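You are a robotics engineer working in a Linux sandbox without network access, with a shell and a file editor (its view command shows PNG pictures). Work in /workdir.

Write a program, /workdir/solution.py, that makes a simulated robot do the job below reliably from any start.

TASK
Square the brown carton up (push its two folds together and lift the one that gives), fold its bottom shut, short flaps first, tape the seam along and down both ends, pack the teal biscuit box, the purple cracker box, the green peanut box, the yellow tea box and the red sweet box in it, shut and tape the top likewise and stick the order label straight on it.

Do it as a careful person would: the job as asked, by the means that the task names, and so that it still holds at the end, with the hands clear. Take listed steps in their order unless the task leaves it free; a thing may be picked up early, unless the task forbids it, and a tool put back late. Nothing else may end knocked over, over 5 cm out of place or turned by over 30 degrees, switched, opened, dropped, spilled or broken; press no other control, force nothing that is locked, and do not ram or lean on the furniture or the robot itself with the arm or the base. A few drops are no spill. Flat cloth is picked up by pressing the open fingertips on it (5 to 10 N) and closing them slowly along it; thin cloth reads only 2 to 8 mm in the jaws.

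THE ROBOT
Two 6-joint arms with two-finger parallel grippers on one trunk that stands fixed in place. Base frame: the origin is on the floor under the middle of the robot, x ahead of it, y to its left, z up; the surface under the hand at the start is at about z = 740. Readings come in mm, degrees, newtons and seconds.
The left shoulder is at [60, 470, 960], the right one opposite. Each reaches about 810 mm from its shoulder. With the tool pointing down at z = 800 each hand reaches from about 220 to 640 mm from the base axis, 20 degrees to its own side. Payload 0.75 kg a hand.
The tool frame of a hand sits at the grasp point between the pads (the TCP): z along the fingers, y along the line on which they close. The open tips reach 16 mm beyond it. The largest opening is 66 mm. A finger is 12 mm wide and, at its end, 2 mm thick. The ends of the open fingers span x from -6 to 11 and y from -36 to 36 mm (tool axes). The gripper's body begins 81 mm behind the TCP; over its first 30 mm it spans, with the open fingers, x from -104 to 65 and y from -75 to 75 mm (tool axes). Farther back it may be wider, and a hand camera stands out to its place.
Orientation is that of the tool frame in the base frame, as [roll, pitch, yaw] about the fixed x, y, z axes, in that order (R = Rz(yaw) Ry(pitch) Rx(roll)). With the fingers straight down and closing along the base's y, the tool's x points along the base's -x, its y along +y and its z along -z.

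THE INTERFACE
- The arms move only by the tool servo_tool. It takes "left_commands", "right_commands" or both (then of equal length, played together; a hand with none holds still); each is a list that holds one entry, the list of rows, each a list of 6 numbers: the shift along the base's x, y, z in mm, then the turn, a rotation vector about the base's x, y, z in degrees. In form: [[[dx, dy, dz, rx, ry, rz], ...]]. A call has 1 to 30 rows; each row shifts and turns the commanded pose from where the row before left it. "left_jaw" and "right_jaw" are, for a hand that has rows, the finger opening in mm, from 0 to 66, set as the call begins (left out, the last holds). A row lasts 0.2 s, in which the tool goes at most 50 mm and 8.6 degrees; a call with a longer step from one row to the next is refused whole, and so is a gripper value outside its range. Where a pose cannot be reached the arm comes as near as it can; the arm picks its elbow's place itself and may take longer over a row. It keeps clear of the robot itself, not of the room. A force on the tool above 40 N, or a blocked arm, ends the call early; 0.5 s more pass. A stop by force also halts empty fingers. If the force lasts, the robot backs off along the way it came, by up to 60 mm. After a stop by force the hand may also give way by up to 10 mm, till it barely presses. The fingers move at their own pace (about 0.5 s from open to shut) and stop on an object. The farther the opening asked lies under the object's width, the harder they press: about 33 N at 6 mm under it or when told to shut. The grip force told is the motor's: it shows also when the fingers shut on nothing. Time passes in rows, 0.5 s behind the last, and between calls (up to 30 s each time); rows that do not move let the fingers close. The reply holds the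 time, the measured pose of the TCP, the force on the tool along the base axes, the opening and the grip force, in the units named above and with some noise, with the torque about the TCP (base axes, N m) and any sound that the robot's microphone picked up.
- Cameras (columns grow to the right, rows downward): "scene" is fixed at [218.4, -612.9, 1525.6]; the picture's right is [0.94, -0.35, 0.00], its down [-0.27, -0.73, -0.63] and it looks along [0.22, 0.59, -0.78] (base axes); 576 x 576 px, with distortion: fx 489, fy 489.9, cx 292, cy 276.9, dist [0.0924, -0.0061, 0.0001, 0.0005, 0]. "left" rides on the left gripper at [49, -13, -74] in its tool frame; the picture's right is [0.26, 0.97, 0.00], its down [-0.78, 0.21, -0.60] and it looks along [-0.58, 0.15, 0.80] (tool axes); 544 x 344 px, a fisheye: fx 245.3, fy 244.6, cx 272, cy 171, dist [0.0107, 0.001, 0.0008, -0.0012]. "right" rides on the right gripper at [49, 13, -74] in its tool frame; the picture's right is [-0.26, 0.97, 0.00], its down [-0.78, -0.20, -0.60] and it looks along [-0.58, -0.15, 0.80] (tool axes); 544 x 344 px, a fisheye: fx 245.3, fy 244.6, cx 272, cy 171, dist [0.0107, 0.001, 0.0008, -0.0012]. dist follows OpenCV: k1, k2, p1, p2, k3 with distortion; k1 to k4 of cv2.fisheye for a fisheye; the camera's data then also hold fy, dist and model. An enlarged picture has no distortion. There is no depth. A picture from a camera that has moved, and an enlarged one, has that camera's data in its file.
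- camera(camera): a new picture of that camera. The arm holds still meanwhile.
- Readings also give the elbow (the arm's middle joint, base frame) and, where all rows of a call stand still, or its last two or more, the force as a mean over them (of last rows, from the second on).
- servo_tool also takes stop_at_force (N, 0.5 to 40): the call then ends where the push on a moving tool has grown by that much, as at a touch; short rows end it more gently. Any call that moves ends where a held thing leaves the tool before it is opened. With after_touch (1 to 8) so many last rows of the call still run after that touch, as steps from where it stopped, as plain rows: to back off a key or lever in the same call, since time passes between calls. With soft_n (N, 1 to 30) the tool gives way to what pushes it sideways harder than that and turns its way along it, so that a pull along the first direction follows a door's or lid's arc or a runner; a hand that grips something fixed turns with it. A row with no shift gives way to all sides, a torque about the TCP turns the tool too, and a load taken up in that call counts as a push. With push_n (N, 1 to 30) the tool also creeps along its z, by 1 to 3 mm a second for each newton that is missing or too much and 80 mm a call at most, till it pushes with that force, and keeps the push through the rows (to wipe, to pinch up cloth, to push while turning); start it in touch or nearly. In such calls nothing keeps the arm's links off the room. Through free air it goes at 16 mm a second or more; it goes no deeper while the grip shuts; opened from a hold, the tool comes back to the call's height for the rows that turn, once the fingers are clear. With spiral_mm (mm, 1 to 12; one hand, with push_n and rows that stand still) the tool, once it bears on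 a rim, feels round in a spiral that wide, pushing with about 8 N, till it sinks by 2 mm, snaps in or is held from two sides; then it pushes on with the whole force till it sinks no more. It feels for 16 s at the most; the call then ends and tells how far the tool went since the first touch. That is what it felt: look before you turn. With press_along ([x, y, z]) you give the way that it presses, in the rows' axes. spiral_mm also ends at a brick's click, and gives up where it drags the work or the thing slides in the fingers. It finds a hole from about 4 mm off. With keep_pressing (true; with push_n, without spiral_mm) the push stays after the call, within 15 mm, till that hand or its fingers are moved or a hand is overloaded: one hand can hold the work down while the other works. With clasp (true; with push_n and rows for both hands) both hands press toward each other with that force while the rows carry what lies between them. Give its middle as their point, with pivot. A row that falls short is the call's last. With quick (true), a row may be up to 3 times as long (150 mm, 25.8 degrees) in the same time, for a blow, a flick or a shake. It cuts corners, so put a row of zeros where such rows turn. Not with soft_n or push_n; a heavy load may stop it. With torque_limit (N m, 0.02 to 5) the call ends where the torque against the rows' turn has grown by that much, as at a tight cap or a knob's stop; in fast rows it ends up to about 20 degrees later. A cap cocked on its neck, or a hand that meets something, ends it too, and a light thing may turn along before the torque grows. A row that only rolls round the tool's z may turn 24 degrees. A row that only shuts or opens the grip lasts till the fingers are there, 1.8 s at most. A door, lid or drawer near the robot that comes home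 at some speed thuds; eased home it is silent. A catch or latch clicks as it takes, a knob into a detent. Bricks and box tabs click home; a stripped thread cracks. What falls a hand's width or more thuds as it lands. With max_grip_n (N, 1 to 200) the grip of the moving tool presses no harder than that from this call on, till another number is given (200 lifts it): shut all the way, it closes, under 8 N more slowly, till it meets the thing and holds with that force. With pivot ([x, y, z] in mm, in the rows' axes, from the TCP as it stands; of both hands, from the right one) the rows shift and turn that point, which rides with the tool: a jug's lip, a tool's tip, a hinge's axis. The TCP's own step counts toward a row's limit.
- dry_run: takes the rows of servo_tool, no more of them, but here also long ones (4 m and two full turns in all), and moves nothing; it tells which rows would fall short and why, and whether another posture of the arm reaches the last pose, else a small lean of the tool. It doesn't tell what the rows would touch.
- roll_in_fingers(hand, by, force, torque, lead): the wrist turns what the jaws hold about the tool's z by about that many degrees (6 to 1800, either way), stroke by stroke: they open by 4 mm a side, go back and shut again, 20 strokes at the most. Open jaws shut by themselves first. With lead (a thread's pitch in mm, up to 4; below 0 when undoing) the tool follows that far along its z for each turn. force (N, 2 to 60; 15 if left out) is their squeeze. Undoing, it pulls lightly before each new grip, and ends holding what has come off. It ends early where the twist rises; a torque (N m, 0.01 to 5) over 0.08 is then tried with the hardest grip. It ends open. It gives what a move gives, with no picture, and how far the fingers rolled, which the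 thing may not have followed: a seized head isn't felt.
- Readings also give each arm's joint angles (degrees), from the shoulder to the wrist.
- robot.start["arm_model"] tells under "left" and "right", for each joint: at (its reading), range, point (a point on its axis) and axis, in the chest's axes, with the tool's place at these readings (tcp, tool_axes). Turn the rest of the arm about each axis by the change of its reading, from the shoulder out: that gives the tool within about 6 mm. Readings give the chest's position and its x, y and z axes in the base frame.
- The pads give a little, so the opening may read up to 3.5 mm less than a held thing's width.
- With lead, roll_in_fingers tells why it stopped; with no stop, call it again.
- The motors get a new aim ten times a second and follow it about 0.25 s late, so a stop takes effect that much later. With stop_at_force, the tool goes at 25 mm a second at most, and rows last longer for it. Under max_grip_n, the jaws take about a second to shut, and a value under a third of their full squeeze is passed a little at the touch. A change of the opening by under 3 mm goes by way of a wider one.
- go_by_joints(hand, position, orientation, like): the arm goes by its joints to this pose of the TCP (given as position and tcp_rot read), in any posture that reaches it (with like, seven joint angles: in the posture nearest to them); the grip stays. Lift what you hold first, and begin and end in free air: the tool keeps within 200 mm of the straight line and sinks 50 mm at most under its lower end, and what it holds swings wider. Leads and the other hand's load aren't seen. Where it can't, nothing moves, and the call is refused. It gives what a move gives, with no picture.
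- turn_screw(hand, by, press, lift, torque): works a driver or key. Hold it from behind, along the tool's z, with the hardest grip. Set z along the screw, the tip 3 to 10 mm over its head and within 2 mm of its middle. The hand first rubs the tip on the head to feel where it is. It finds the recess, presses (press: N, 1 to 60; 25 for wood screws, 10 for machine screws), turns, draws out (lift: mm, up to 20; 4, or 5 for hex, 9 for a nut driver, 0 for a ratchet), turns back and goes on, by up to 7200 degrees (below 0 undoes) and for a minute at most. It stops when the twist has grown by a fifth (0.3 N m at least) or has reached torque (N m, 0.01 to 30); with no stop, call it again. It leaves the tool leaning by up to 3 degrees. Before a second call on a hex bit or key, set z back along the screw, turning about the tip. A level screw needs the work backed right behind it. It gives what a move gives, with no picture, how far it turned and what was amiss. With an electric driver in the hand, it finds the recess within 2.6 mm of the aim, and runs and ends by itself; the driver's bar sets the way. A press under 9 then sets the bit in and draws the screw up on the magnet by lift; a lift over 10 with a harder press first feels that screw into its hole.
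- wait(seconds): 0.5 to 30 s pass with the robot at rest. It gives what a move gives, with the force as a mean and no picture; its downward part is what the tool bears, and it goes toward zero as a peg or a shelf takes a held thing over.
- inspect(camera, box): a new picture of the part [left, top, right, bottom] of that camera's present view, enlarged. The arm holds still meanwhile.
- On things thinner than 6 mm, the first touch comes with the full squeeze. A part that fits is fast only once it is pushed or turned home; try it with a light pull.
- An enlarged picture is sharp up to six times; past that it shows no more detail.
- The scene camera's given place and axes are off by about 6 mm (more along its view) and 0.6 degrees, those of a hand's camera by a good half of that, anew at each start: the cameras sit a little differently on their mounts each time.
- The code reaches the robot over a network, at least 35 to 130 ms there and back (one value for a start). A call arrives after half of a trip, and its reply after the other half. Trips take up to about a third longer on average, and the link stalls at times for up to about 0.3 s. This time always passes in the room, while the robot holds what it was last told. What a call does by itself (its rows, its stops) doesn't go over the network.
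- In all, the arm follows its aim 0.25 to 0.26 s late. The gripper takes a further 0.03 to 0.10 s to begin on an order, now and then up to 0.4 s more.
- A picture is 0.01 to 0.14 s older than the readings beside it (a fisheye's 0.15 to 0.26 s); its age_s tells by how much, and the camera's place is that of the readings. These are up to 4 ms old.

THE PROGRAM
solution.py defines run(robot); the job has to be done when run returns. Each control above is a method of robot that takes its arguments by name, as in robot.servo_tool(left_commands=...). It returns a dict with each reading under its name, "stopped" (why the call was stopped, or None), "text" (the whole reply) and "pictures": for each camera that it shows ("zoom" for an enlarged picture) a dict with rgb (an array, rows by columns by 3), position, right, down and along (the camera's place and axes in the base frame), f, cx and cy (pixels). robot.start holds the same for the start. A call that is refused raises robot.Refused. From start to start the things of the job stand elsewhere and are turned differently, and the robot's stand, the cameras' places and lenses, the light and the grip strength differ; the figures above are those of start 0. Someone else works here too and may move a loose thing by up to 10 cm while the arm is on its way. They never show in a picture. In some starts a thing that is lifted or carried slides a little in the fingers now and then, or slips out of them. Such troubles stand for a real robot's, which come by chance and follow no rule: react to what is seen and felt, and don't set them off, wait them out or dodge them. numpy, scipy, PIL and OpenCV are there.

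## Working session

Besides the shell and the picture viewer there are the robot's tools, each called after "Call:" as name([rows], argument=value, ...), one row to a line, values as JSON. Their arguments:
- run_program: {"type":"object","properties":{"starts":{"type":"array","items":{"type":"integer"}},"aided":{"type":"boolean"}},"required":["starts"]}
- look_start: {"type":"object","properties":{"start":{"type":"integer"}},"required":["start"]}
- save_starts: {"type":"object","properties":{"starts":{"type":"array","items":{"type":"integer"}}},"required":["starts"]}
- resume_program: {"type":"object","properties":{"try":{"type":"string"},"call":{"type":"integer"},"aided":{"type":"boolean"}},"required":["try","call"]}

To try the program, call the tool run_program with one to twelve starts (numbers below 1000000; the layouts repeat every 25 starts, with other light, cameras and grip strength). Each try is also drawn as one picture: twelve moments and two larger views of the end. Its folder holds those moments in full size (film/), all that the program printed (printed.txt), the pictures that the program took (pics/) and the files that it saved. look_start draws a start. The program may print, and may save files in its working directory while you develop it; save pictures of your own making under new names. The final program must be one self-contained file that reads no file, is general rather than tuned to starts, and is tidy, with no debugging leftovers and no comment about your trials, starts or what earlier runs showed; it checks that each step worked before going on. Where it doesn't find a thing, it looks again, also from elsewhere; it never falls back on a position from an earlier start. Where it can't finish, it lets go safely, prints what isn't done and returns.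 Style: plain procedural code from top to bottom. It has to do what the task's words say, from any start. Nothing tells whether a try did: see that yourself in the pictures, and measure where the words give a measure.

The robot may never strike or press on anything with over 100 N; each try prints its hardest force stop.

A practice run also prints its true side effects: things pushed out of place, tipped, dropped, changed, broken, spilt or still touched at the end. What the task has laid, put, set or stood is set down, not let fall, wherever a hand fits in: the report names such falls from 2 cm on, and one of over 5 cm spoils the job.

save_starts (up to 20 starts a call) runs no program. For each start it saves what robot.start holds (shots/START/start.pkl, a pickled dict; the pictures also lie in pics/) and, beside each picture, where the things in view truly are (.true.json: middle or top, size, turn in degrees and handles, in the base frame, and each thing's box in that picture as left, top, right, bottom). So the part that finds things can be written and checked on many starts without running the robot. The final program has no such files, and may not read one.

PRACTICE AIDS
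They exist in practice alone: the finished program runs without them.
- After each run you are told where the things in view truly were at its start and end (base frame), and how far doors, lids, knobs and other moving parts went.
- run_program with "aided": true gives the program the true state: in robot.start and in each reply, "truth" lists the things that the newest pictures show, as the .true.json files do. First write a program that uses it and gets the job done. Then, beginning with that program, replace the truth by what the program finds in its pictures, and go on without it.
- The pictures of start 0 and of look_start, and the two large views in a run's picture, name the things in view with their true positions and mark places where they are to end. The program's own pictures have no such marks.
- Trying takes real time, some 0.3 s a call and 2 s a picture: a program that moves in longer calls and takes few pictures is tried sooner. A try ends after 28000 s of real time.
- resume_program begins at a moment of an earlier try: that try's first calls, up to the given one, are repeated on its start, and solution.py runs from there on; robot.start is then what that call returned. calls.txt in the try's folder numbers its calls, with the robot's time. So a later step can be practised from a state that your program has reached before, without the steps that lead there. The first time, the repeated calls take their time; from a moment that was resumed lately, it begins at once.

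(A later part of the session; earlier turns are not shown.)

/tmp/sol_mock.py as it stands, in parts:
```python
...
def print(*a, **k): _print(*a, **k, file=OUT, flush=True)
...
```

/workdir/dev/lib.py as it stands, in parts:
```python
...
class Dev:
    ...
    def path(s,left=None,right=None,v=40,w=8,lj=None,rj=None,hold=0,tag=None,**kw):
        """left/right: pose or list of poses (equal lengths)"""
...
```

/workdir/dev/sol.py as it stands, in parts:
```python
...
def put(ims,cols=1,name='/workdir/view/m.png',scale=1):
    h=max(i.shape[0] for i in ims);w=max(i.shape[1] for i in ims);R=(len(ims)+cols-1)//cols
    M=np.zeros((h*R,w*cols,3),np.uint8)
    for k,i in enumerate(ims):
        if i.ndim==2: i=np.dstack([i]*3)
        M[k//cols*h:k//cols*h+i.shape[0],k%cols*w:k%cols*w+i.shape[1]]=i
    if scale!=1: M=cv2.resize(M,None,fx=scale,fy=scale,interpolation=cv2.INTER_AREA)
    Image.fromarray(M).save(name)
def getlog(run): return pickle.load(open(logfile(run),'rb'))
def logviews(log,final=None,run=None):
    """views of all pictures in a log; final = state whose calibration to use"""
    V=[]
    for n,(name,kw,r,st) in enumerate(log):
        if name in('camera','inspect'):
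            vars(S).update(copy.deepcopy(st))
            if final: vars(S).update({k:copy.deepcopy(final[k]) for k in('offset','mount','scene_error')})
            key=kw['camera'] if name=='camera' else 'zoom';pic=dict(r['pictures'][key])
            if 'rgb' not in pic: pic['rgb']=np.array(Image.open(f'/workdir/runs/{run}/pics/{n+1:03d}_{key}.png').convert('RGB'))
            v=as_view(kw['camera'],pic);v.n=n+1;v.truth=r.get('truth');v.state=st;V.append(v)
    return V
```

```bash
cd /workdir; cat runs/078_start24/marks.txt | cut -c1-175 | grep -v "^     wall" | sed -n 111,260p | grep -v "^  K" | sed 's/ r[0-9] F/ F/g'
```

```text
[291] lifted |L [ 194 -182   92] e[ 0  0 -1] F[-2 -2 -7] w44
[297] in |L [-30 -44 100] e[ 0  0 -2] F[1 0 3] w44
[298] down |L [-28 -44  58] e[2 0 1] F[-2  0  3] w44
[299] released |L [-28 -44  58] e[2 0 1] F[7 3 0] w56
   boxes green [-31 -17  24] y-0 t8
== pack_box [] call 302 t 644.6
== pick_box ['left', 'yellow'] call 302 t 644.6
[307] gripped |L [ 250 -117   40] e[ 1 -6  8] F[ 1  0 13] w66
== pick_box ['left', 'yellow'] call 309 t 653.5
[315] gripped |L [ 246 -119   40] e[-3 -7  8] F[ 0 -1 11] w66
== pick_box ['left', 'yellow'] call 317 t 660.4
[322] gripped |L [ 248 -116   40] e[-1 -5  8] F[ 2  2 13] w66
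== pick_box ['left', 'yellow'] call 324 t 666.4
[332] gripped |L [ 249 -118   40] e[ 1 -7  8] F[ 2  2 14] w66
== pick_box ['left', 'yellow'] call 334 t 674.8
[342] gripped |L [ 247 -112   31] e[-1  0 -1] F[2 4 3] w50
[343] lifted |L [ 250 -113  102] e[-1 -1  1] F[-1 -1 -7] w50
[349] in |L [ 29 -44 102] e[0 0 0] F[0 1 4] w50
[350] down |L [ 29 -44  59] e[0 0 2] F[-1  0  3] w50
[351] pushed |L [-37 -45  60] e[ 0 -1  3] F[13  7  2] w50
[353] released |L [ 37 -44  57] e[3 0 0] F[7 4 0] w62
   boxes green [-85 -14  24] y-1 t0 yellow [40 -8 28] y-3 t0
== pack_box [] call 356 t 700.6
== pick_box ['left', 'purple'] call 356 t 700.6
[364] gripped |L [264 -32  29] e[ 0  0 -1] F[-1 -3  5] w46
[365] lifted |L [262 -29 100] e[-2  0  1] F[ 0 -1 -7] w46
[374] in |L [-27 -45 105] e[ 0 -1  1] F[-13  -7  -5] w46
[375] down |L [-28 -45  64] e[ 0 -1  4] F[-1  0  3] w46
[376] pushed |L [ 32 -44  61] e[-1  0  2] F[-15 -10  -7] w46
[378] released |L [ 33 -44  61] e[1 0 2] F[-3 -2  0] w58
   boxes purple [29 -7 27] y-2 t7 green [-86 -13  24] y-1 t0 yellow [82 -9 28] y-2 t0
== pack_box [] call 381 t 729.2
== pull_nearer ['teal'] call 381 t 729.2
== pick_box ['left', 'teal'] call 386 t 734.8
[394] gripped |L [174  53  22] e[-2 -2  0] F[5 2 4] w48
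[395] lifted |L [177  64  89] e[1 0 0] F[-1 -1 -8] w48
== put_box ['left', 'teal'] call 396 t 746.1
== pick_box ['left', 'teal'] call 401 t 752.6
[408] gripped |L [213  62  26] e[0 0 0] F[ 0 -1  8] w49
[409] lifted |L [210  58  95] e[-2 -1  0] F[-1 -2 -6] w49
[416] in |L [-28 -45 101] e[ 0 -1 -1] F[12  6  1] w49
[417] down |L [-30 -51  66] e[-2 -7  9] F[-3 -2  7] w49
[418] released |L [-29 -46  57] e[-1 -2  0] F[6 2 2] w61
   boxes teal [-16  12  30] y-4 t84 purple [29 -8 27] y-2 t7 green [-86 -14  24] y-1 t0 yellow [ 82 -10  28] y-2 t0
== pack_box [] call 421 t 782.2
== pull_nearer ['red'] call 421 t 782.2
[427] pressed |L [  59 -211   27] e[ 0 -1  1] F[ 3  5 15] w16
[428] dragged |L [ 160 -155   28] e[-5  2  2] F[-7 -9  2] w16
== pick_box ['left', 'red'] call 431 t 793.5
[438] gripped |L [ 174 -171   17] e[0 1 1] F[2 4 5] w39
[439] lifted |L [ 171 -167   85] e[-1  1  0] F[-1 -3 -7] w39
[446] in |L [ -1 -44 124] e[-1  0  2] F[-1 -1  3] w39
[447] down |L [ -2 -44  80] e[-2  0  3] F[0 1 6] w39
[448] released |L [ -2 -45  80] e[-2 -1  3] F[ 3  1 -1] w51
   boxes teal [-14  12  29] y-2 t90 purple [29 -9 27] y-2 t7 green [-86 -14  24] y-1 t0 yellow [ 82 -11  28] y-2 t0 red [ -4 -29  67] y1 t0
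== best_place [] call 454 t 820.9
   -> [395. -30.] 148
== slide_carton [] call 454 t 820.9
[461] clasped |L [118  -6  72] e[ 5 -6  2] F[21 10 10] w60 |R [-117   -4   70] e[-4 -4  0] F[-19   6   7] w0
[462] moved |L [39 55 72] e[ 3 -5  2] F[13  9  5] w60 |R [ -84 -140   70] e[-4 -4  0] F[-11   5   4] w0
== fold_short_flap [0] call 471 t 869.8
[476] astride |R [-95 -27  92] e[-5  3 -5] F[-1 -1  7] w66
[477] low |R [-95 -27  69] e[-3  3 -5] F[-1 -1  6] w50
[478] squeezed |R [-102  -30   72] e[-1  0 -2] F[ 3 11  0] w26
[481] left |R [-89 -30 227] e[1 0 0] F[-1 -3 -6] w66
== fold_short_flap [1] call 483 t 897.0
[488] astride |R [ 94 -28  93] e[ 4  2 -4] F[ 0 -2  6] w66
[489] low |R [ 87 -27  67] e[-5  3 -7] F[-1 -1  6] w50
[490] squeezed |R [ 94 -28  69] e[-7  2 -5] F[-2  8 -2] w42
[493] left |R [ 87 -29 227] e[-3  1  0] F[ 0 -3 -6] w66
== fold_long_flap [2] call 503 t 923.4
[512] long |R [ -7 -21 110] e[-1  1 -5] F[ 0  8 10] w36
== fold_long_flap [3] call 514 t 942.8
[521] long |R [ -6 -26 132] e[-1 -2 -1] F[-1 -8 12] w36
== hold_flaps [] call 521 t 954.9
[527] held |L [ 83   3 118] e[-1  3  3] F[ 2 -1 26] w62 |R [-27 -34 171] e[-2  0 -1] F[-1 -2 -7] w36
== fetch_gun [] call 527 t 964.5
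[535] gun gripped |L [ 83   2 118] e[-1  2  3] F[-1  1 27] w62 |R [-238  271   10] e[ 3  3 -4] F[2 1 6] w24
[537] gun lifted |L [ 83   2 118] e[-1  2  3] F[-1  0 28] w62 |R [-241  270  138] e[0 3 0] F[ -3  -3 -10] w22
== tape_seam [] call 537 t 980.4
  tool in gun [-52.8 -20.8  -8.4] beta 48 {'yaw': 15.0, 'tilt': 28}
[543] gun ready |L [ 84   2 118] e[-1  2  3] F[ 0  0 27] w62 |R [-213  -18  272] e[1 0 8] F[ 7 11 -6] w22
  tool in gun [-62.5 -10.4 -14.3] beta 47 {'yaw': 146.0, 'tilt': 90}
[550] touch |L [ 84   2 119] e[-1  2  4] F[-1  0 28] w62 |R [-167  -29  255] e[17 -5  3] F[-10  -6  -8] w23 >>heard: rip
[551] first end |L [ 84   2 119] e[-1  2  4] F[ 0  0 28] w62 |R [-166  -29  293] e[19 -5  1] F[-10  -4 -10] w24 >>heard: rip
  tool in gun [-63.5 -12.2 -15.2] beta 46 {'yaw': -38.0, 'tilt': 90}
[561] first half |L [ 84   2 118] e[-1  2  3] F[ 2  0 27] w62 |R [-89 -23 317] e[-6  1 -1] F[ -5 -11   4] w22 >>heard: rip
[566] steady |L [ 59 -63 119] e[-1 -1  4] F[ 3  1 29] w0 |R [-88 -23 317] e[-5  2 -1] F[-3 -6  2] w22
[567] second half |L [ 59 -63 119] e[-1 -1  4] F[ 3  0 30] w0 |R [ 62 -23 317] e[-4  2 -2] F[-2  9 -2] w22 >>heard: rip, rip, rip
  tool in gun [-55.9 -11.5 -16.8] beta 45 {'yaw': -33.0, 'tilt': 89}
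[574] touch |L [ 59 -62 118] e[-1  0  3] F[ 2 -1 28] w0 |R [239 -33 237] e[-25  -7   4] F[ 18 -15  -8] w23 >>heard: rip
[575] last end |L [ 59 -62 118] e[-1  0  3] F[ 2  0 29] w0 |R [238 -34 205] e[-26  -7   6] F[ 4  3 -1] w24
[576] cut |L [ 59 -62 118] e[-1  0  3] F[ 1  0 28] w0 |R [177 -30 252] e[-19  -4   5] F[12 -9 -6] w24 >>heard: snap
[578] away |L [ 58 -62 118] e[-2  0  3] F[ 1  1 28] w0 |R [  3 -27 369] e[-4 -1  0] F[ 0 -3 -9] w22
== put_gun_back [] call 579 t 1045.0
peer left 1
peer right 1
== best_place [] call 607 t 1093.0
   -> [415. 130.] 90
== slide_carton [] call 607 t 1093.0
[617] clasped |L [112   2  71] e[-1  2  1] F[15 -4  4] w60 |R [-118    1   72] e[-5  1  2] F[-18  -8  -6] w0
[618] moved |L [ 117 -255   69] e[ 0 -1 -1] F[13 -4  2] w60 |R [-19 -61  72] e[-14   2   2] F[-7 19  6] w0
== fetch_label [] call 625 t 1138.2
[635] pinched |R [-230 -177   85] e[ 1 -1  8] F[ 4 -3  1] w1
[636] peeled |R [-226 -145  184] e[ 1  1 -1] F[11 -9 -5] w0
== stick_label [90] call 638 t 1154.4
[644] ready |R [-19  34 188] e[0 0 1] F[0 0 3] w0
[645] laid |R [-40  35 132] e[2 1 5] F[2 0 5] w0
[647] held |L [ -1  37 119] e[-1  3  4] F[ 8  7 26] w44 |R [-40  34 131] e[2 0 4] F[ 3 -1  4] w0
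[649] out |L [ -1  37 119] e[-1  3  4] F[ 7  7 24] w44 |R [-70  33 128] e[ 0 -1 -1] F[ 9 -8 -6] w8
[664] dabbed |L [ 51  32 186] e[ 1 -2  1] F[-1 -1 -6] w44
```

```bash
cd /workdir; for s in 3 6 9 11; do echo "#### $s"; grep -v "^     wall" runs/078_start$s/marks.txt | grep -v "opening\|past\|^  File\|^    \|shoved\|pressed" | cut -c1-165 | sed 's/ r[0-9] F/ F/g; s/np.float64//g' | tail -n +2 | head -n 60; done
```

```text
#### 3
tube [ 450. -241.] -23 2.0
== drag_tube [] call 39 t 41.2
tube [ 455. -239.] -22 2.0
== drag_tube [] call 45 t 85.9
tube [ 417. -261.] -19 2.0
== drag_tube [] call 51 t 118.6
tube [ 377. -271.] -21 2.0
== drag_tube [] call 57 t 160.5
tube [ 378. -273.] -19 2.0
== drag_tube [] call 63 t 188.8
  [65] STOP stopped in row 7 (right hand): the force on the tool passed its limit at 40 N (the readings are from after the stop); the commanded pose is now the measu
trying again: the right arm was stopped: stopped in row 7 (right hand): the force on the tool passed its limit at 40 N (the readings are from after the stop); the co
tube [ 379. -273.] -19 2.0
== drag_tube [] call 69 t 215.8
tube [ 395. -258.] -7 2.0
== drag_tube [] call 75 t 244.9
tube [ 382. -260.] -7 2.0
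== drag_tube [] call 81 t 286.8
tube [ 357. -258.] -5 2.0
== square_up [] call 87 t 320.7
[94] landed {'left': (0.10452218178102157), 'right': (1.0610556035293257)} |L [ 325 -131  742] e[0 1 2] F[ 3 -5 11] w0 |R [ 321 -526  743] e[-
[117] squared |R [ 337 -419  948] e[2 1 2] F[ 1  1 -7] w0
tube [ 379. -250.] 1 91.8
== best_place [] call 120 t 384.9
   -> [ 395. -230.] 136
== stand_up [] call 120 t 384.9
tube [ 379. -250.] 1 91.8
[125] pinched |R [ 290 -263  898] e[ 5  7 10] F[-1 -1 15] w9
[127] swung |R [ 464 -185  982] e[2 1 0] F[14  9  2] w2
[128] down |R [ 464 -185  968] e[3 1 4] F[9 5 4] w2
[130] upright |R [ 463 -185  965] e[2 1 2] F[4 3 3] w54
  K134 [ 400. -221.  871.] up 1.0 h 136 bw=91
  K136 [ 400. -221.  871.] up 1.0 h 136 bw=91
== fold_short_flap [0] call 136 t 418.7
  K138 [ 400. -221.  871.] up 1.0 h 136 bw=91
[144] astride |R [-91 -30 170] e[-1  0 -1] F[-2 -2  8] w66
[145] low |R [-92 -31 146] e[ 0 -1 -2] F[ 0 -3  7] w50
[146] squeezed |R [-102  -33  149] e[-1 -3  1] F[5 8 0] w22
[149] left |R [-90 -34 304] e[ 0 -4  3] F[-1 -1 -5] w66
  K150 [ 399. -222.  871.] up 1.0 h 137 bw=92 riB=92
== fold_short_flap [1] call 150 t 449.8
  K151 [ 399. -222.  871.] up 1.0 h 137 bw=92 riB=92
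[155] astride |R [ 91 -30 168] e[ 1  0 -3] F[ 0 -1  7] w66
[156] low |R [ 91 -30 145] e[-1  0 -3] F[ 0 -2  6] w50
  [157] STOP stopped in row 6 (right hand): the held thing left the tool; the commanded pose is now the measured one
Traceback (most recent call last):
<run_path>.Trouble: the right arm was stopped: stopped in row 6 (right hand): the held thing left the tool; the commanded pose is now the measured one
#### 6
tube [ 424. -118.] -20 2.0
== square_up [] call 41 t 39.5
[48] landed {'left': (-0.7563346151536052), 'right': (-1.3734738220912277)} |L [466  -3 742] e[2 0 2] F[-12   9   7] w0 |R [ 319 -373  740] e[
[72] squared |R [ 360 -266  943] e[ 1  0 -1] F[ 9  8 -2] w0
tube [ 419. -117.] -21 89.9
== best_place [] call 75 t 110.9
   -> [ 415. -130.] 142
== stand_up [] call 75 t 110.9
tube [ 419. -117.] -21 89.9
[80] pinched |R [ 330 -100  896] e[4 1 5] F[0 4 6] w3
[81] swung |R [ 454 -109 1003] e[0 0 0] F[-10 -10  -5] w2
[82] down |R [ 455 -108  988] e[1 1 2] F[3 3 5] w2
[84] upright |R [478 -76 964] e[0 1 0] F[-4 -5 -1] w54
  K88 [ 428. -114.  871.] up 1.0 h 142 
  K90 [ 428. -114.  871.] up 1.0 h 142 
== fold_short_flap [0] call 90 t 162.2
  K92 [ 428. -114.  871.] up 1.0 h 142 
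[97] astride |R [-94 -28 166] e[-4  2 -5] F[-1  0  5] w66
[98] low |R [-93 -28 142] e[-1  2 -6] F[-1 -1  6] w50
[99] squeezed |R [-101  -31  147] e[ 0 -1 -1] F[ 4 11 -2] w26
[102] left |R [-89 -30 298] e[ 1  0 -3] F[ 2  8 -5] w66
  K104 [ 429. -119.  871.] up 1.0 h 143 bw=91 riB=91
== fold_short_flap [1] call 104 t 191.5
  K106 [ 429. -119.  871.] up 1.0 h 143 bw=91 riB=91
[112] astride |R [ 95 -29 166] e[ 5  1 -5] F[ 0 -1  8] w66
[113] low |R [ 93 -29 142] e[ 1  1 -6] F[0 0 6] w50
[114] squeezed |R [102 -29 142] e[ 1  1 -6] F[ 0  7 -1] w23
[117] left |R [ 89 -30 300] e[-1  0 -1] F[ 0 -2 -5] w66
  K119 [ 428. -117.  871.] up 1.0 h 144 bw=93 leB=94 riB=90
  K121 [ 428. -117.  871.] up 1.0 h 144 bw=93 leB=94 riB=90
  K123 [ 428. -117.  871.] up 1.0 h 144 bw=93 leB=94 riB=90
  K125 [ 428. -117.  871.] up 1.0 h 144 bw=93 leB=94 riB=90
  K127 [ 428. -117.  871.] up 1.0 h 144 bw=93 leB=94 riB=90
== fold_long_flap [2] call 127 t 219.8
  K129 [ 428. -117.  871.] up 1.0 h 144 bw=93 leB=94 riB=90
[134] long |R [ -5 -20 181] e[ 0  2 -8] F[2 7 6] w36
== fold_long_flap [3] call 136 t 237.8
  K137 [ 426. -119.  871.] up 1.0 h 144 bw=93 frB=52 leB=94 riB=91
[142] long |R [-10 -24 203] e[ 0  0 -3] F[ 1 -4 10] w36
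== hold_flaps [] call 142 t 248.6
  K144 [ 416. -133.  871.] up 1.0 h 144 baB=75 bw=93 frB=69 leB=94 riB=90
[151] held |L [ 83   3 191] e[-1  3  2] F[-1  3 27] w62 |R [-30 -42 247] e[-1 -1  0] F[ 1 -3 -5] w36
== fetch_gun [] call 151 t 260.9
[159] gun gripped |L [ 83   3 191] e[-1  3  2] F[ 0  1 27] w62 |R [-269  269   13] e[ 1 -1 -1] F[3 1 3] w22
  [160] STOP stopped in row 10 (right hand): the held thing left the tool; the commanded pose is now the measured one
Traceback (most recent call last):
<run_path>.Trouble: the right arm was stopped: stopped in row 10 (right hand): the held thing left the tool; the commanded pose is now the measured one
#### 9
tube [398.  49.] 7 2.0
== drag_tube [] call 42 t 37.1
tube [399.  35.] 8 2.0
== square_up [] call 48 t 63.9
[54] landed {'left': (-0.6604341910529001), 'right': (-0.7322028246345553)} |L [339 151 742] e[1 1 2] F[-11  13  24] w0 |R [ 424 -237  741] e[
tube [408.  64.] 8 2.0
== square_up [] call 70 t 101.6
[75] landed {'left': (-1.5370729641620073), 'right': (-0.8741233663500907)} |L [430 190 741] e[-2 -1  2] F[-10   7  17] w0 |R [ 432 -208  741]
[99] squared |R [ 437 -246  946] e[0 0 1] F[11 10  0] w0
tube [400. -80.] 1 91.8
== best_place [] call 102 t 163.4
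   -> [395. -90.] 142
== stand_up [] call 102 t 163.4
tube [400. -80.] 1 91.8
[107] pinched |R [310 -94 898] e[2 5 7] F[-1 -2  6] w4
[108] swung |R [ 409 -100 1021] e[-1  0  2] F[-9 -8 -6] w2
[109] down |R [ 410  -99 1004] e[1 1 3] F[2 4 6] w2
[111] upright |R [459 -36 966] e[-1 -1  1] F[-1 -1 -1] w54
  K115 [401. -77. 871.] up 1.0 h 141 
  K117 [401. -77. 871.] up 1.0 h 141 
== fold_short_flap [0] call 117 t 208.7
  K119 [401. -77. 871.] up 1.0 h 141 
[122] astride |R [-95 -28 165] e[-5  2 -6] F[-2 -3  7] w66
[123] low |R [-95 -28 143] e[-3  2 -5] F[-3 -3  9] w51
  [124] STOP stopped in row 6 (right hand): the held thing left the tool; the commanded pose is now the measured one
Traceback (most recent call last):
<run_path>.Trouble: the right arm was stopped: stopped in row 6 (right hand): the held thing left the tool; the commanded pose is now the measured one
#### 11
tube [ 348. -157.] 17 2.0
== drag_tube [] call 39 t 39.5
tube [ 347. -169.] 12 2.0
== square_up [] call 44 t 66.8
[49] landed {'left': (-1.2693764731100146), 'right': (1.2044483475382322)} |L [318 -47 741] e[-3  3  2] F[-9 17 17] w0 |R [ 366 -444  743] e[-
[73] squared |R [ 341 -332  945] e[-1 -3 -2] F[ 0  1 -7] w0
tube [ 336. -165.] 7 89.3
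== best_place [] call 75 t 131.5
   -> [ 375. -170.] 130
== stand_up [] call 75 t 131.5
tube [ 336. -165.] 7 89.3
[79] pinched |R [ 246 -192  892] e[0 1 4] F[-4 -3 11] w13
[80] swung |R [ 445 -133  984] e[-1  0  2] F[-11  -9  -4] w2
[81] down |R [ 449 -135  970] e[ 4 -2  7] F[ 8  7 14] w2
[83] upright |R [ 446 -136  962] e[ 0 -3 -1] F[-1 -1  2] w54
  K86 [ 373. -162.  871.] up 1.0 h 127 
  K87 [ 373. -162.  871.] up 1.0 h 127 
== fold_short_flap [0] call 87 t 176.2
  K88 [ 373. -162.  871.] up 1.0 h 127 
[91] astride |R [-95 -27 169] e[-5  3 -2] F[-1 -2  9] w66
[92] low |R [-92 -27 143] e[ 0  3 -5] F[ 0 -2  7] w50
  [93] STOP stopped in row 6 (right hand): the held thing left the tool; the commanded pose is now the measured one
Traceback (most recent call last):
<run_path>.Trouble: the right arm was stopped: stopped in row 6 (right hand): the held thing left the tool; the commanded pose is now the measured one
```

```bash
cd /workdir; grep -v "^     wall" runs/078_start2/marks.txt | grep -A200 "== turn_over" | grep -v "^  K\|^  File\|^    [a-z~^]" | cut -c1-150 | sed 's/ r[0-9] F/ F/g' | head -n 75; python3 - <<'E'
import sys; sys.path.insert(0,'/workdir/dev')
from sol import *
for run,n in (('078_start6',160),('078_start9',124)):
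    st,log=getlog(run)
    for k in (n-2,n-1):
        name,kw,r,s=log[k]; print(run,k+1,name,{a:(len(b[0]) if 'commands' in a else b) for a,b in kw.items()}, r['right_gripper_width'], r['right_grasp_force'], r['right_position'], [l for l in r['text'].split('\n') if 'heard' in l])
E
```

```text
== turn_over [] call 218 t 371.9
[228] clasped |L [114   2 113] e[0 2 1] F[17 -7  4] w60 |R [-118    1  115] e[-4  1  3] F[-14  -3  -5] w0
[231] moved |L [  86 -163   76] e[-3 -8 -1] F[ 11 -11   4] w60 |R [ 8 55 74] e[ 1 -1 -3] F[-2 15  7] w0
== pack_box [] call 239 t 442.7
== pick_box ['left', 'teal'] call 239 t 442.7
[245] gripped |L [233  20  24] e[ 1  0 -2] F[0 0 5] w49
[246] lifted |L [228  22  96] e[-3 -1  1] F[ 0 -1 -8] w49
[252] in |L [-30 -45 101] e[ 0 -1 -1] F[9 6 1] w49
[253] down |L [-29 -44  56] e[ 1  0 -1] F[-1 -1  3] w49
[254] released |L [-29 -43  55] e[ 1  1 -2] F[8 7 1] w61
   boxes teal [-28  -8  25] y2 t6
== pack_box [] call 257 t 464.5
== pick_box ['left', 'green'] call 257 t 464.5
[263] gripped |L [ 305 -100   22] e[ 1  0 -2] F[1 3 4] w45
[264] lifted |L [ 300 -100   95] e[-1 -1  2] F[ 0 -2 -7] w45
[270] in |L [ 29 -44 100] e[ 0  0 -2] F[10  9  0] w45
[271] down |L [ 28 -44  55] e[-1  0 -2] F[1 1 3] w45
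[272] pushed |L [-34 -48  57] e[ 2 -4  0] F[11  8  2] w45
[274] released |L [ 36 -46  58] e[ 2 -2  1] F[-11  -9  -4] w57
   boxes teal [-82 -11  25] y4 t0 green [ 43 -14  24] y2 t0
== pack_box [] call 277 t 491.6
== pick_box ['left', 'purple'] call 277 t 491.6
[285] gripped |L [319  76  30] e[ 0 -2  0] F[0 3 3] w46
[286] lifted |L [318  79 102] e[ 0 -3  2] F[ 1  0 -7] w46
[293] in |L [-23 -45 103] e[ 0 -1 -1] F[0 0 2] w46
[294] down |L [-22 -44  60] e[1 0 1] F[-1  0  3] w46
[295] pushed |L [ 37 -43  57] e[ 0  1 -2] F[-12 -10  -7] w46
[297] released |L [ 38 -44  58] e[ 2  0 -1] F[-8 -7 -4] w58
   boxes teal [-82 -10  25] y4 t0 purple [40 -8 27] y0 t0 green [ 87 -13  24] y0 t0
== pack_box [] call 300 t 519.4
== pull_nearer ['yellow'] call 300 t 519.4
[308] pressed |L [ 180 -272   49] e[-1 -3  7] F[ 2  4 15] w16
[309] dragged |L [ 223 -150   28] e[  3   6 -14] F[-3 -9 -8] w16
== pull_nearer ['yellow'] call 312 t 532.7
[320] pressed |L [ 185 -273   48] e[ 3 -5  6] F[ 3  5 15] w16
[321] dragged |L [ 221 -147   29] e[  0   7 -13] F[-5 -9 -7] w16
== pull_nearer ['yellow'] call 324 t 547.9
[332] pressed |L [ 183 -272   49] e[ 1 -4  7] F[ 2  6 13] w16
[333] dragged |L [ 223 -147   29] e[  1   7 -13] F[-4 -9 -8] w16
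== pull_nearer ['yellow'] call 336 t 560.3
[343] pressed |L [ 180 -272   48] e[-2 -5  6] F[ 2  6 15] w16
[344] dragged |L [ 223 -147   28] e[  2   7 -14] F[-3 -8 -8] w16
== pull_nearer ['yellow'] call 347 t 571.7
[353] pressed |L [ 179 -270   48] e[-3 -2  6] F[ 1  5 14] w16
[354] dragged |L [ 222 -146   29] e[  1   8 -13] F[-3 -8 -8] w16
== pull_nearer ['yellow'] call 357 t 582.6
[364] pressed |L [ 183 -271   48] e[ 1 -3  6] F[ 1  3 11] w16
[365] dragged |L [ 222 -147   30] e[  1   7 -12] F[-3 -8 -8] w16
== pull_nearer ['yellow'] call 368 t 594.1
[374] pressed |L [ 183 -270   48] e[ 1 -3  6] F[ 0  2 12] w16
[375] dragged |L [ 221 -148   30] e[  0   6 -12] F[-4 -9 -7] w16
== pull_nearer ['yellow'] call 378 t 604.8
[386] pressed |L [ 181 -272   48] e[-1 -5  6] F[ 4  7 11] w16
[387] dragged |L [ 223 -146   29] e[  2   8 -13] F[-4 -8 -8] w16
== pull_nearer ['yellow'] call 390 t 617.1
[397] pressed |L [ 179 -269   49] e[-2 -4  7] F[ 2  3 15] w16
[398] dragged |L [ 222 -146   30] e[  2   6 -12] F[-1 -9 -8] w16
== pull_nearer ['yellow'] call 401 t 630.8
[409] pressed |L [ 179 -268   49] e[-3 -3  7] F[ 1  4 14] w16
[410] dragged |L [ 223 -146   31] e[  3   6 -11] F[-3 -9 -7] w16
== pull_nearer ['yellow'] call 413 t 642.6
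[420] pressed |L [ 182 -269   48] e[ 0 -5  6] F[ 2  4 13] w16
[421] dragged |L [ 223 -144   28] e[  2   6 -14] F[-4 -8 -8] w16
== pull_nearer ['yellow'] call 424 t 656.4
[432] pressed |L [ 184 -267   49] e[ 2 -3  7] F[ 0  2 10] w16
[433] dragged |L [ 221 -146   30] e[  0   5 -12] F[-4 -7 -8] w16
== pull_nearer ['yellow'] call 436 t 668.8
[443] pressed |L [ 181 -269   48] e[-1 -5  6] F[ 3  6 14] w16
[444] dragged |L [ 223 -144   28] e[  2   7 -14] F[-3 -8 -7] w16
== pull_nearer ['yellow'] call 447 t 680.3
[454] pressed |L [ 184 -267   49] e[ 2 -3  7] F[ 1  4 13] w16
[455] dragged |L [ 222 -144   30] e[  1   7 -13] F[-4 -9 -7] w16
Traceback (most recent call last):
078_start6 159 servo_tool {'right_commands': 7, 'right_jaw': 0.0, 'max_grip_n': 18} 21.7 15.8 [466.9, -506.3, 767.4] []
078_start6 160 servo_tool {'right_commands': 11} 0.0 0.6 [474.3, -510.0, 867.8] []
078_start9 123 servo_tool {'right_commands': 3, 'right_jaw': 50.0} 50.8 3.3 [487.9, -119.7, 900.8] []
078_start9 124 servo_tool {'right_commands': 6, 'right_jaw': 22.0, 'max_grip_n': 15} 25.6 2.5 [495.4, -121.6, 905.5] []
```

View /workdir/runs/078_start6/film.png

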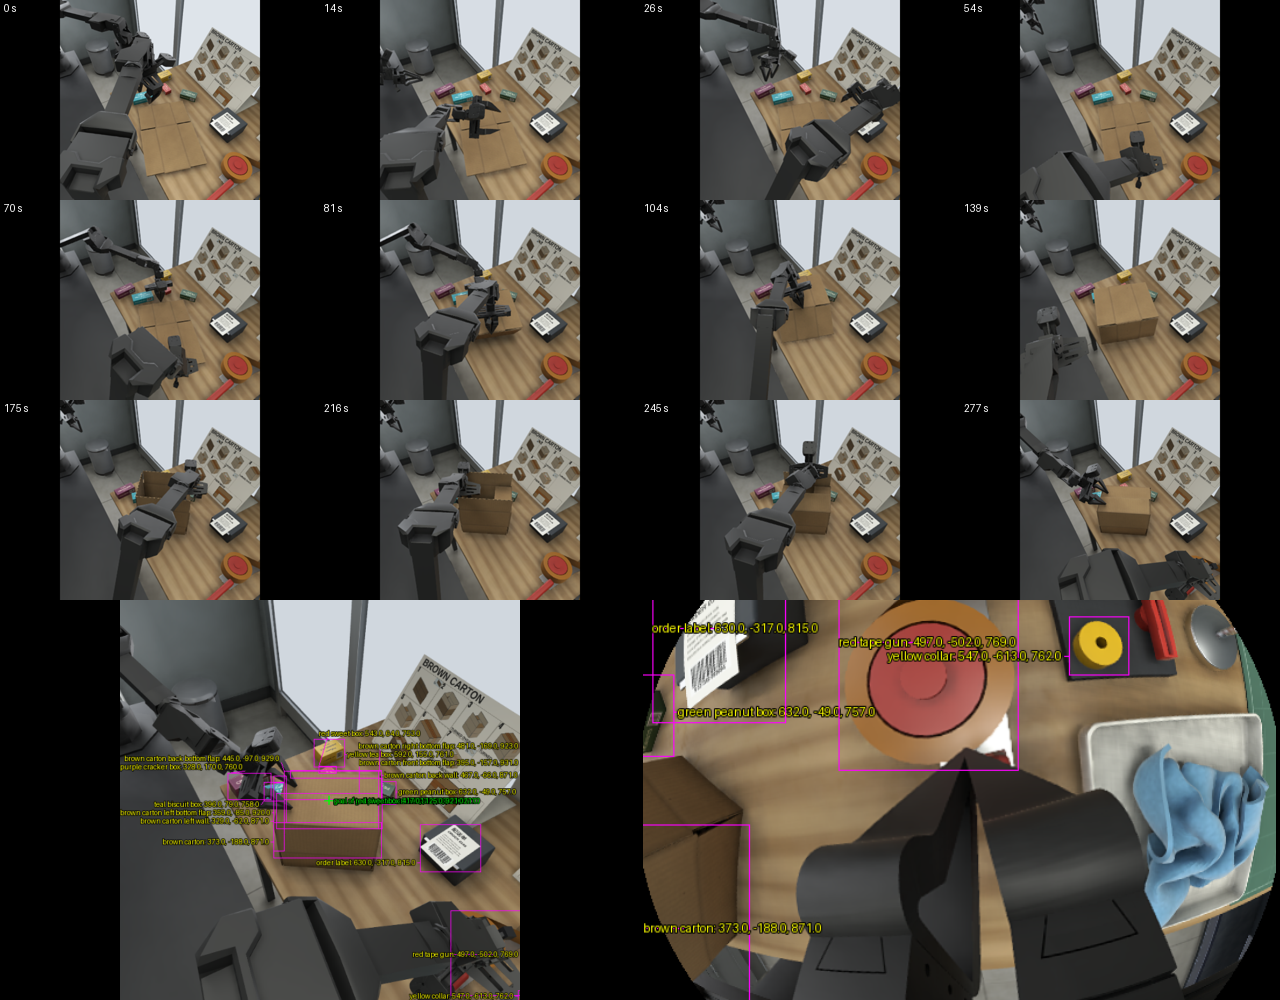

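```bash
cd /workdir; cat > /tmp/v1.py <<'E'
import sys; sys.path.insert(0,'/workdir/dev')
from sol import *
run=sys.argv[1]; st,log=getlog(run); V=logviews(log,log[-1][3],run)
def tag(v):
    for k in range(v.n-1,len(log)):
        if log[k][0] not in('camera','inspect'): return None
        if 'tag' in log[k][3]: return log[k][3]['tag']
for v in V: v.tag=tag(v)
sel=[v for v in V if v.tag in sys.argv[2].split(',')][int(sys.argv[3]):int(sys.argv[4])]
print([(v.n,v.camera,v.tag) for v in sel])
put([cv2.resize(v.rgb,(344,344),interpolation=cv2.INTER_AREA) if v.camera=='scene' else v.rgb for v in sel],int(sys.argv[5]),scale=float(sys.argv[6]))
E
python3 /tmp/v1.py 078_start24 "held gun" 0 12 3 0.9
```

```text
Traceback (most recent call last):
  File "/tmp/v1.py", line 3, in <module>
    run=sys.argv[1]; st,log=getlog(run); V=logviews(log,log[-1][3],run)
                                           ~~~~~~~~^^^^^^^^^^^^^^^^^^^^
  File "/workdir/dev/sol.py", line 24, in logviews
    if 'rgb' not in pic: pic['rgb']=np.array(Image.open(f'/workdir/runs/{run}/pics/{n+1:03d}_{key}.png').convert('RGB'))
                                             ~~~~~~~~~~^^^^^^^^^^^^^^^^^^^^^^^^^^^^^^^^^^^^^^^^^^^^^^^^^
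FileNotFoundError: [Errno 2] No such file or directory: '/workdir/runs/078_start24/pics/009_left.png'
```

View /workdir/view/m.png

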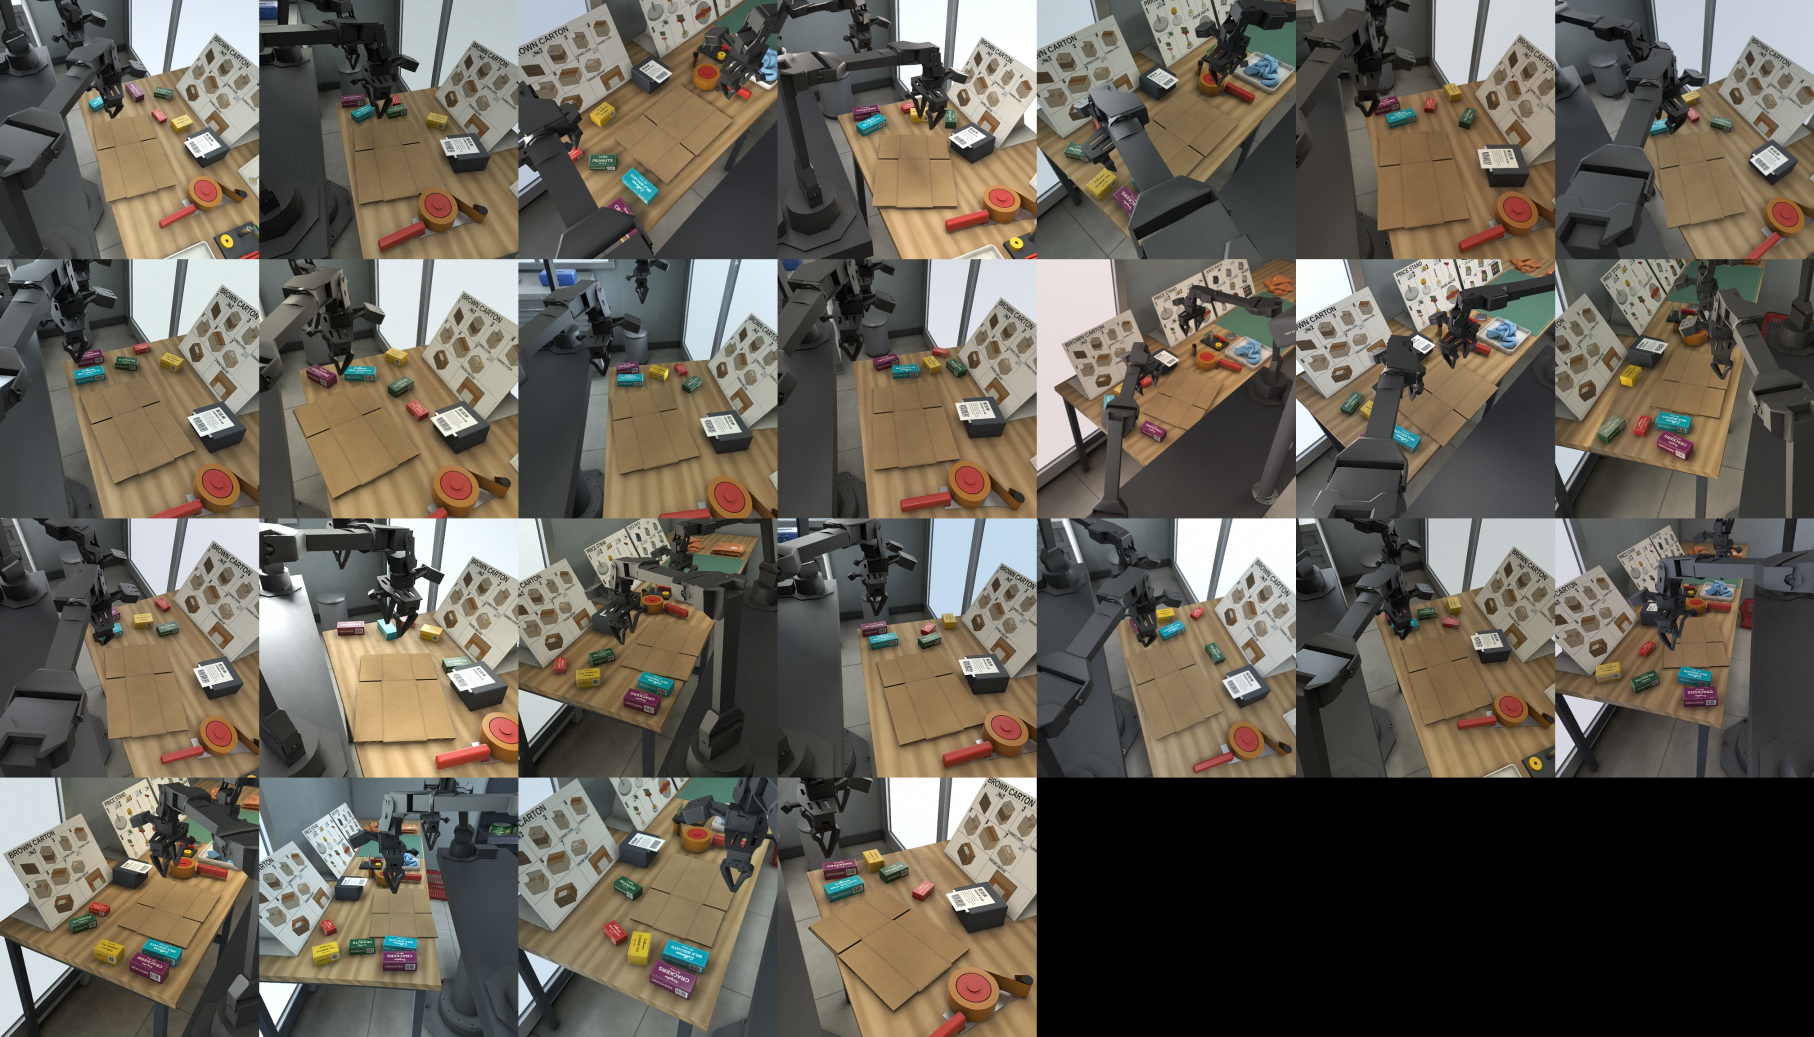

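```bash
cd /workdir; ls runs/078_start24/pics/*.png | xargs -n1 basename | tr '\n' ' ' | cut -c1-700; echo; grep -n "camera\|inspect" runs/078_start24/calls.txt | head -n 8; grep -c "camera\|inspect" runs/078_start24/calls.txt; python3 - <<'E'
import sys; sys.path.insert(0,'/workdir/dev')
from sol import *
st,log=getlog('078_start24'); print(len(log),[(k+1,e[0],e[1].get('camera')) for k,e in enumerate(log) if e[0] in('camera','inspect')][:10])
E
ls -la runs/078_start24/
```

```text
000_left.png 000_right.png 000_scene.png 004_scene.png 006_left.png 007_right.png 010_left.png 011_right.png 013_left.png 014_right.png 017_left.png 018_right.png 020_left.png 021_right.png 024_left.png 025_right.png 028_left.png 029_right.png 031_scene.png 032_left.png 033_zoom.png 034_left.png 035_zoom.png 036_left.png 037_zoom.png 038_left.png 039_zoom.png 040_zoom.png 041_zoom.png 042_right.png 043_zoom.png 044_right.png 045_zoom.png 052_right.png 053_zoom.png 060_right.png 061_zoom.png 068_right.png 069_zoom.png 076_right.png 077_zoom.png 084_right.png 085_zoom.png 091_right.png 092_zoom.png 129_right.png 130_zoom.png 131_right.png 133_zoom.png 144_right.png 145_zoom.png 159_right.png 1

4:4 4.3 s camera
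6:6 8.4 s camera
7:7 8.5 s camera
9:9 11.9 s camera
10:10 12.0 s camera
12:12 15.8 s camera
13:13 15.9 s camera
15:15 18.7 s camera
206
666 [(4, 'camera', 'scene'), (6, 'camera', 'left'), (7, 'camera', 'right'), (9, 'camera', 'left'), (10, 'camera', 'right'), (12, 'camera', 'left'), (13, 'camera', 'right'), (15, 'camera', 'left'), (16, 'camera', 'right'), (18, 'camera', 'left')]
total 14076
drwxr-xr-x  4 agent agent     4096 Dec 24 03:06 .
drwxr-xr-x 95 agent agent     4096 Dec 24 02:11 ..
-rw-r--r--  1 agent agent    14506 Jan  1  1970 calls.txt
drwxr-xr-x  2 agent agent     4096 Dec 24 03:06 film
-rw-r--r--  1 agent agent  1115320 Jan  1  1970 film.png
-rw-r--r--  1 agent agent 13103635 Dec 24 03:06 log2.pkl
-rw-r--r--  1 agent agent    16623 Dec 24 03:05 marks.txt
drwxr-xr-x  2 agent agent    20480 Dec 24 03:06 pics
-rw-r--r--  1 agent agent       85 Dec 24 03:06 printed.txt
-rw-r--r--  1 agent agent   103687 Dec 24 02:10 solution.py
```

```bash
cd /workdir; python3 - <<'E'
p='dev/sol.py'; s=open(p).read()
s=s.replace("    V=[]\n","    V=[];files=sorted((f for f in _g.glob(f'/workdir/runs/{run}/pics/*.png') if '/000_' not in f),key=lambda f:int(f.split('/')[-1].split('_')[0]))\n")
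s=s.replace("Image.open(f'/workdir/runs/{run}/pics/{n+1:03d}_{key}.png')","Image.open(files[len(V)])")
s=s.replace("            vars(S).update(copy.deepcopy(st))\n            if final","            vars(S).update(st)\n            if final")
open(p,'w').write(s)
E
python3 /tmp/v1.py 078_start24 "held gun" 0 12 3 0.9
```

```text
[(202, 'right', 'held gun'), (203, 'left', 'held gun'), (204, 'scene', 'held gun'), (208, 'right', 'held gun'), (209, 'left', 'held gun'), (210, 'scene', 'held gun'), (217, 'right', 'held gun'), (218, 'left', 'held gun'), (219, 'scene', 'held gun'), (230, 'right', 'held gun'), (231, 'left', 'held gun'), (232, 'scene', 'held gun')]
```

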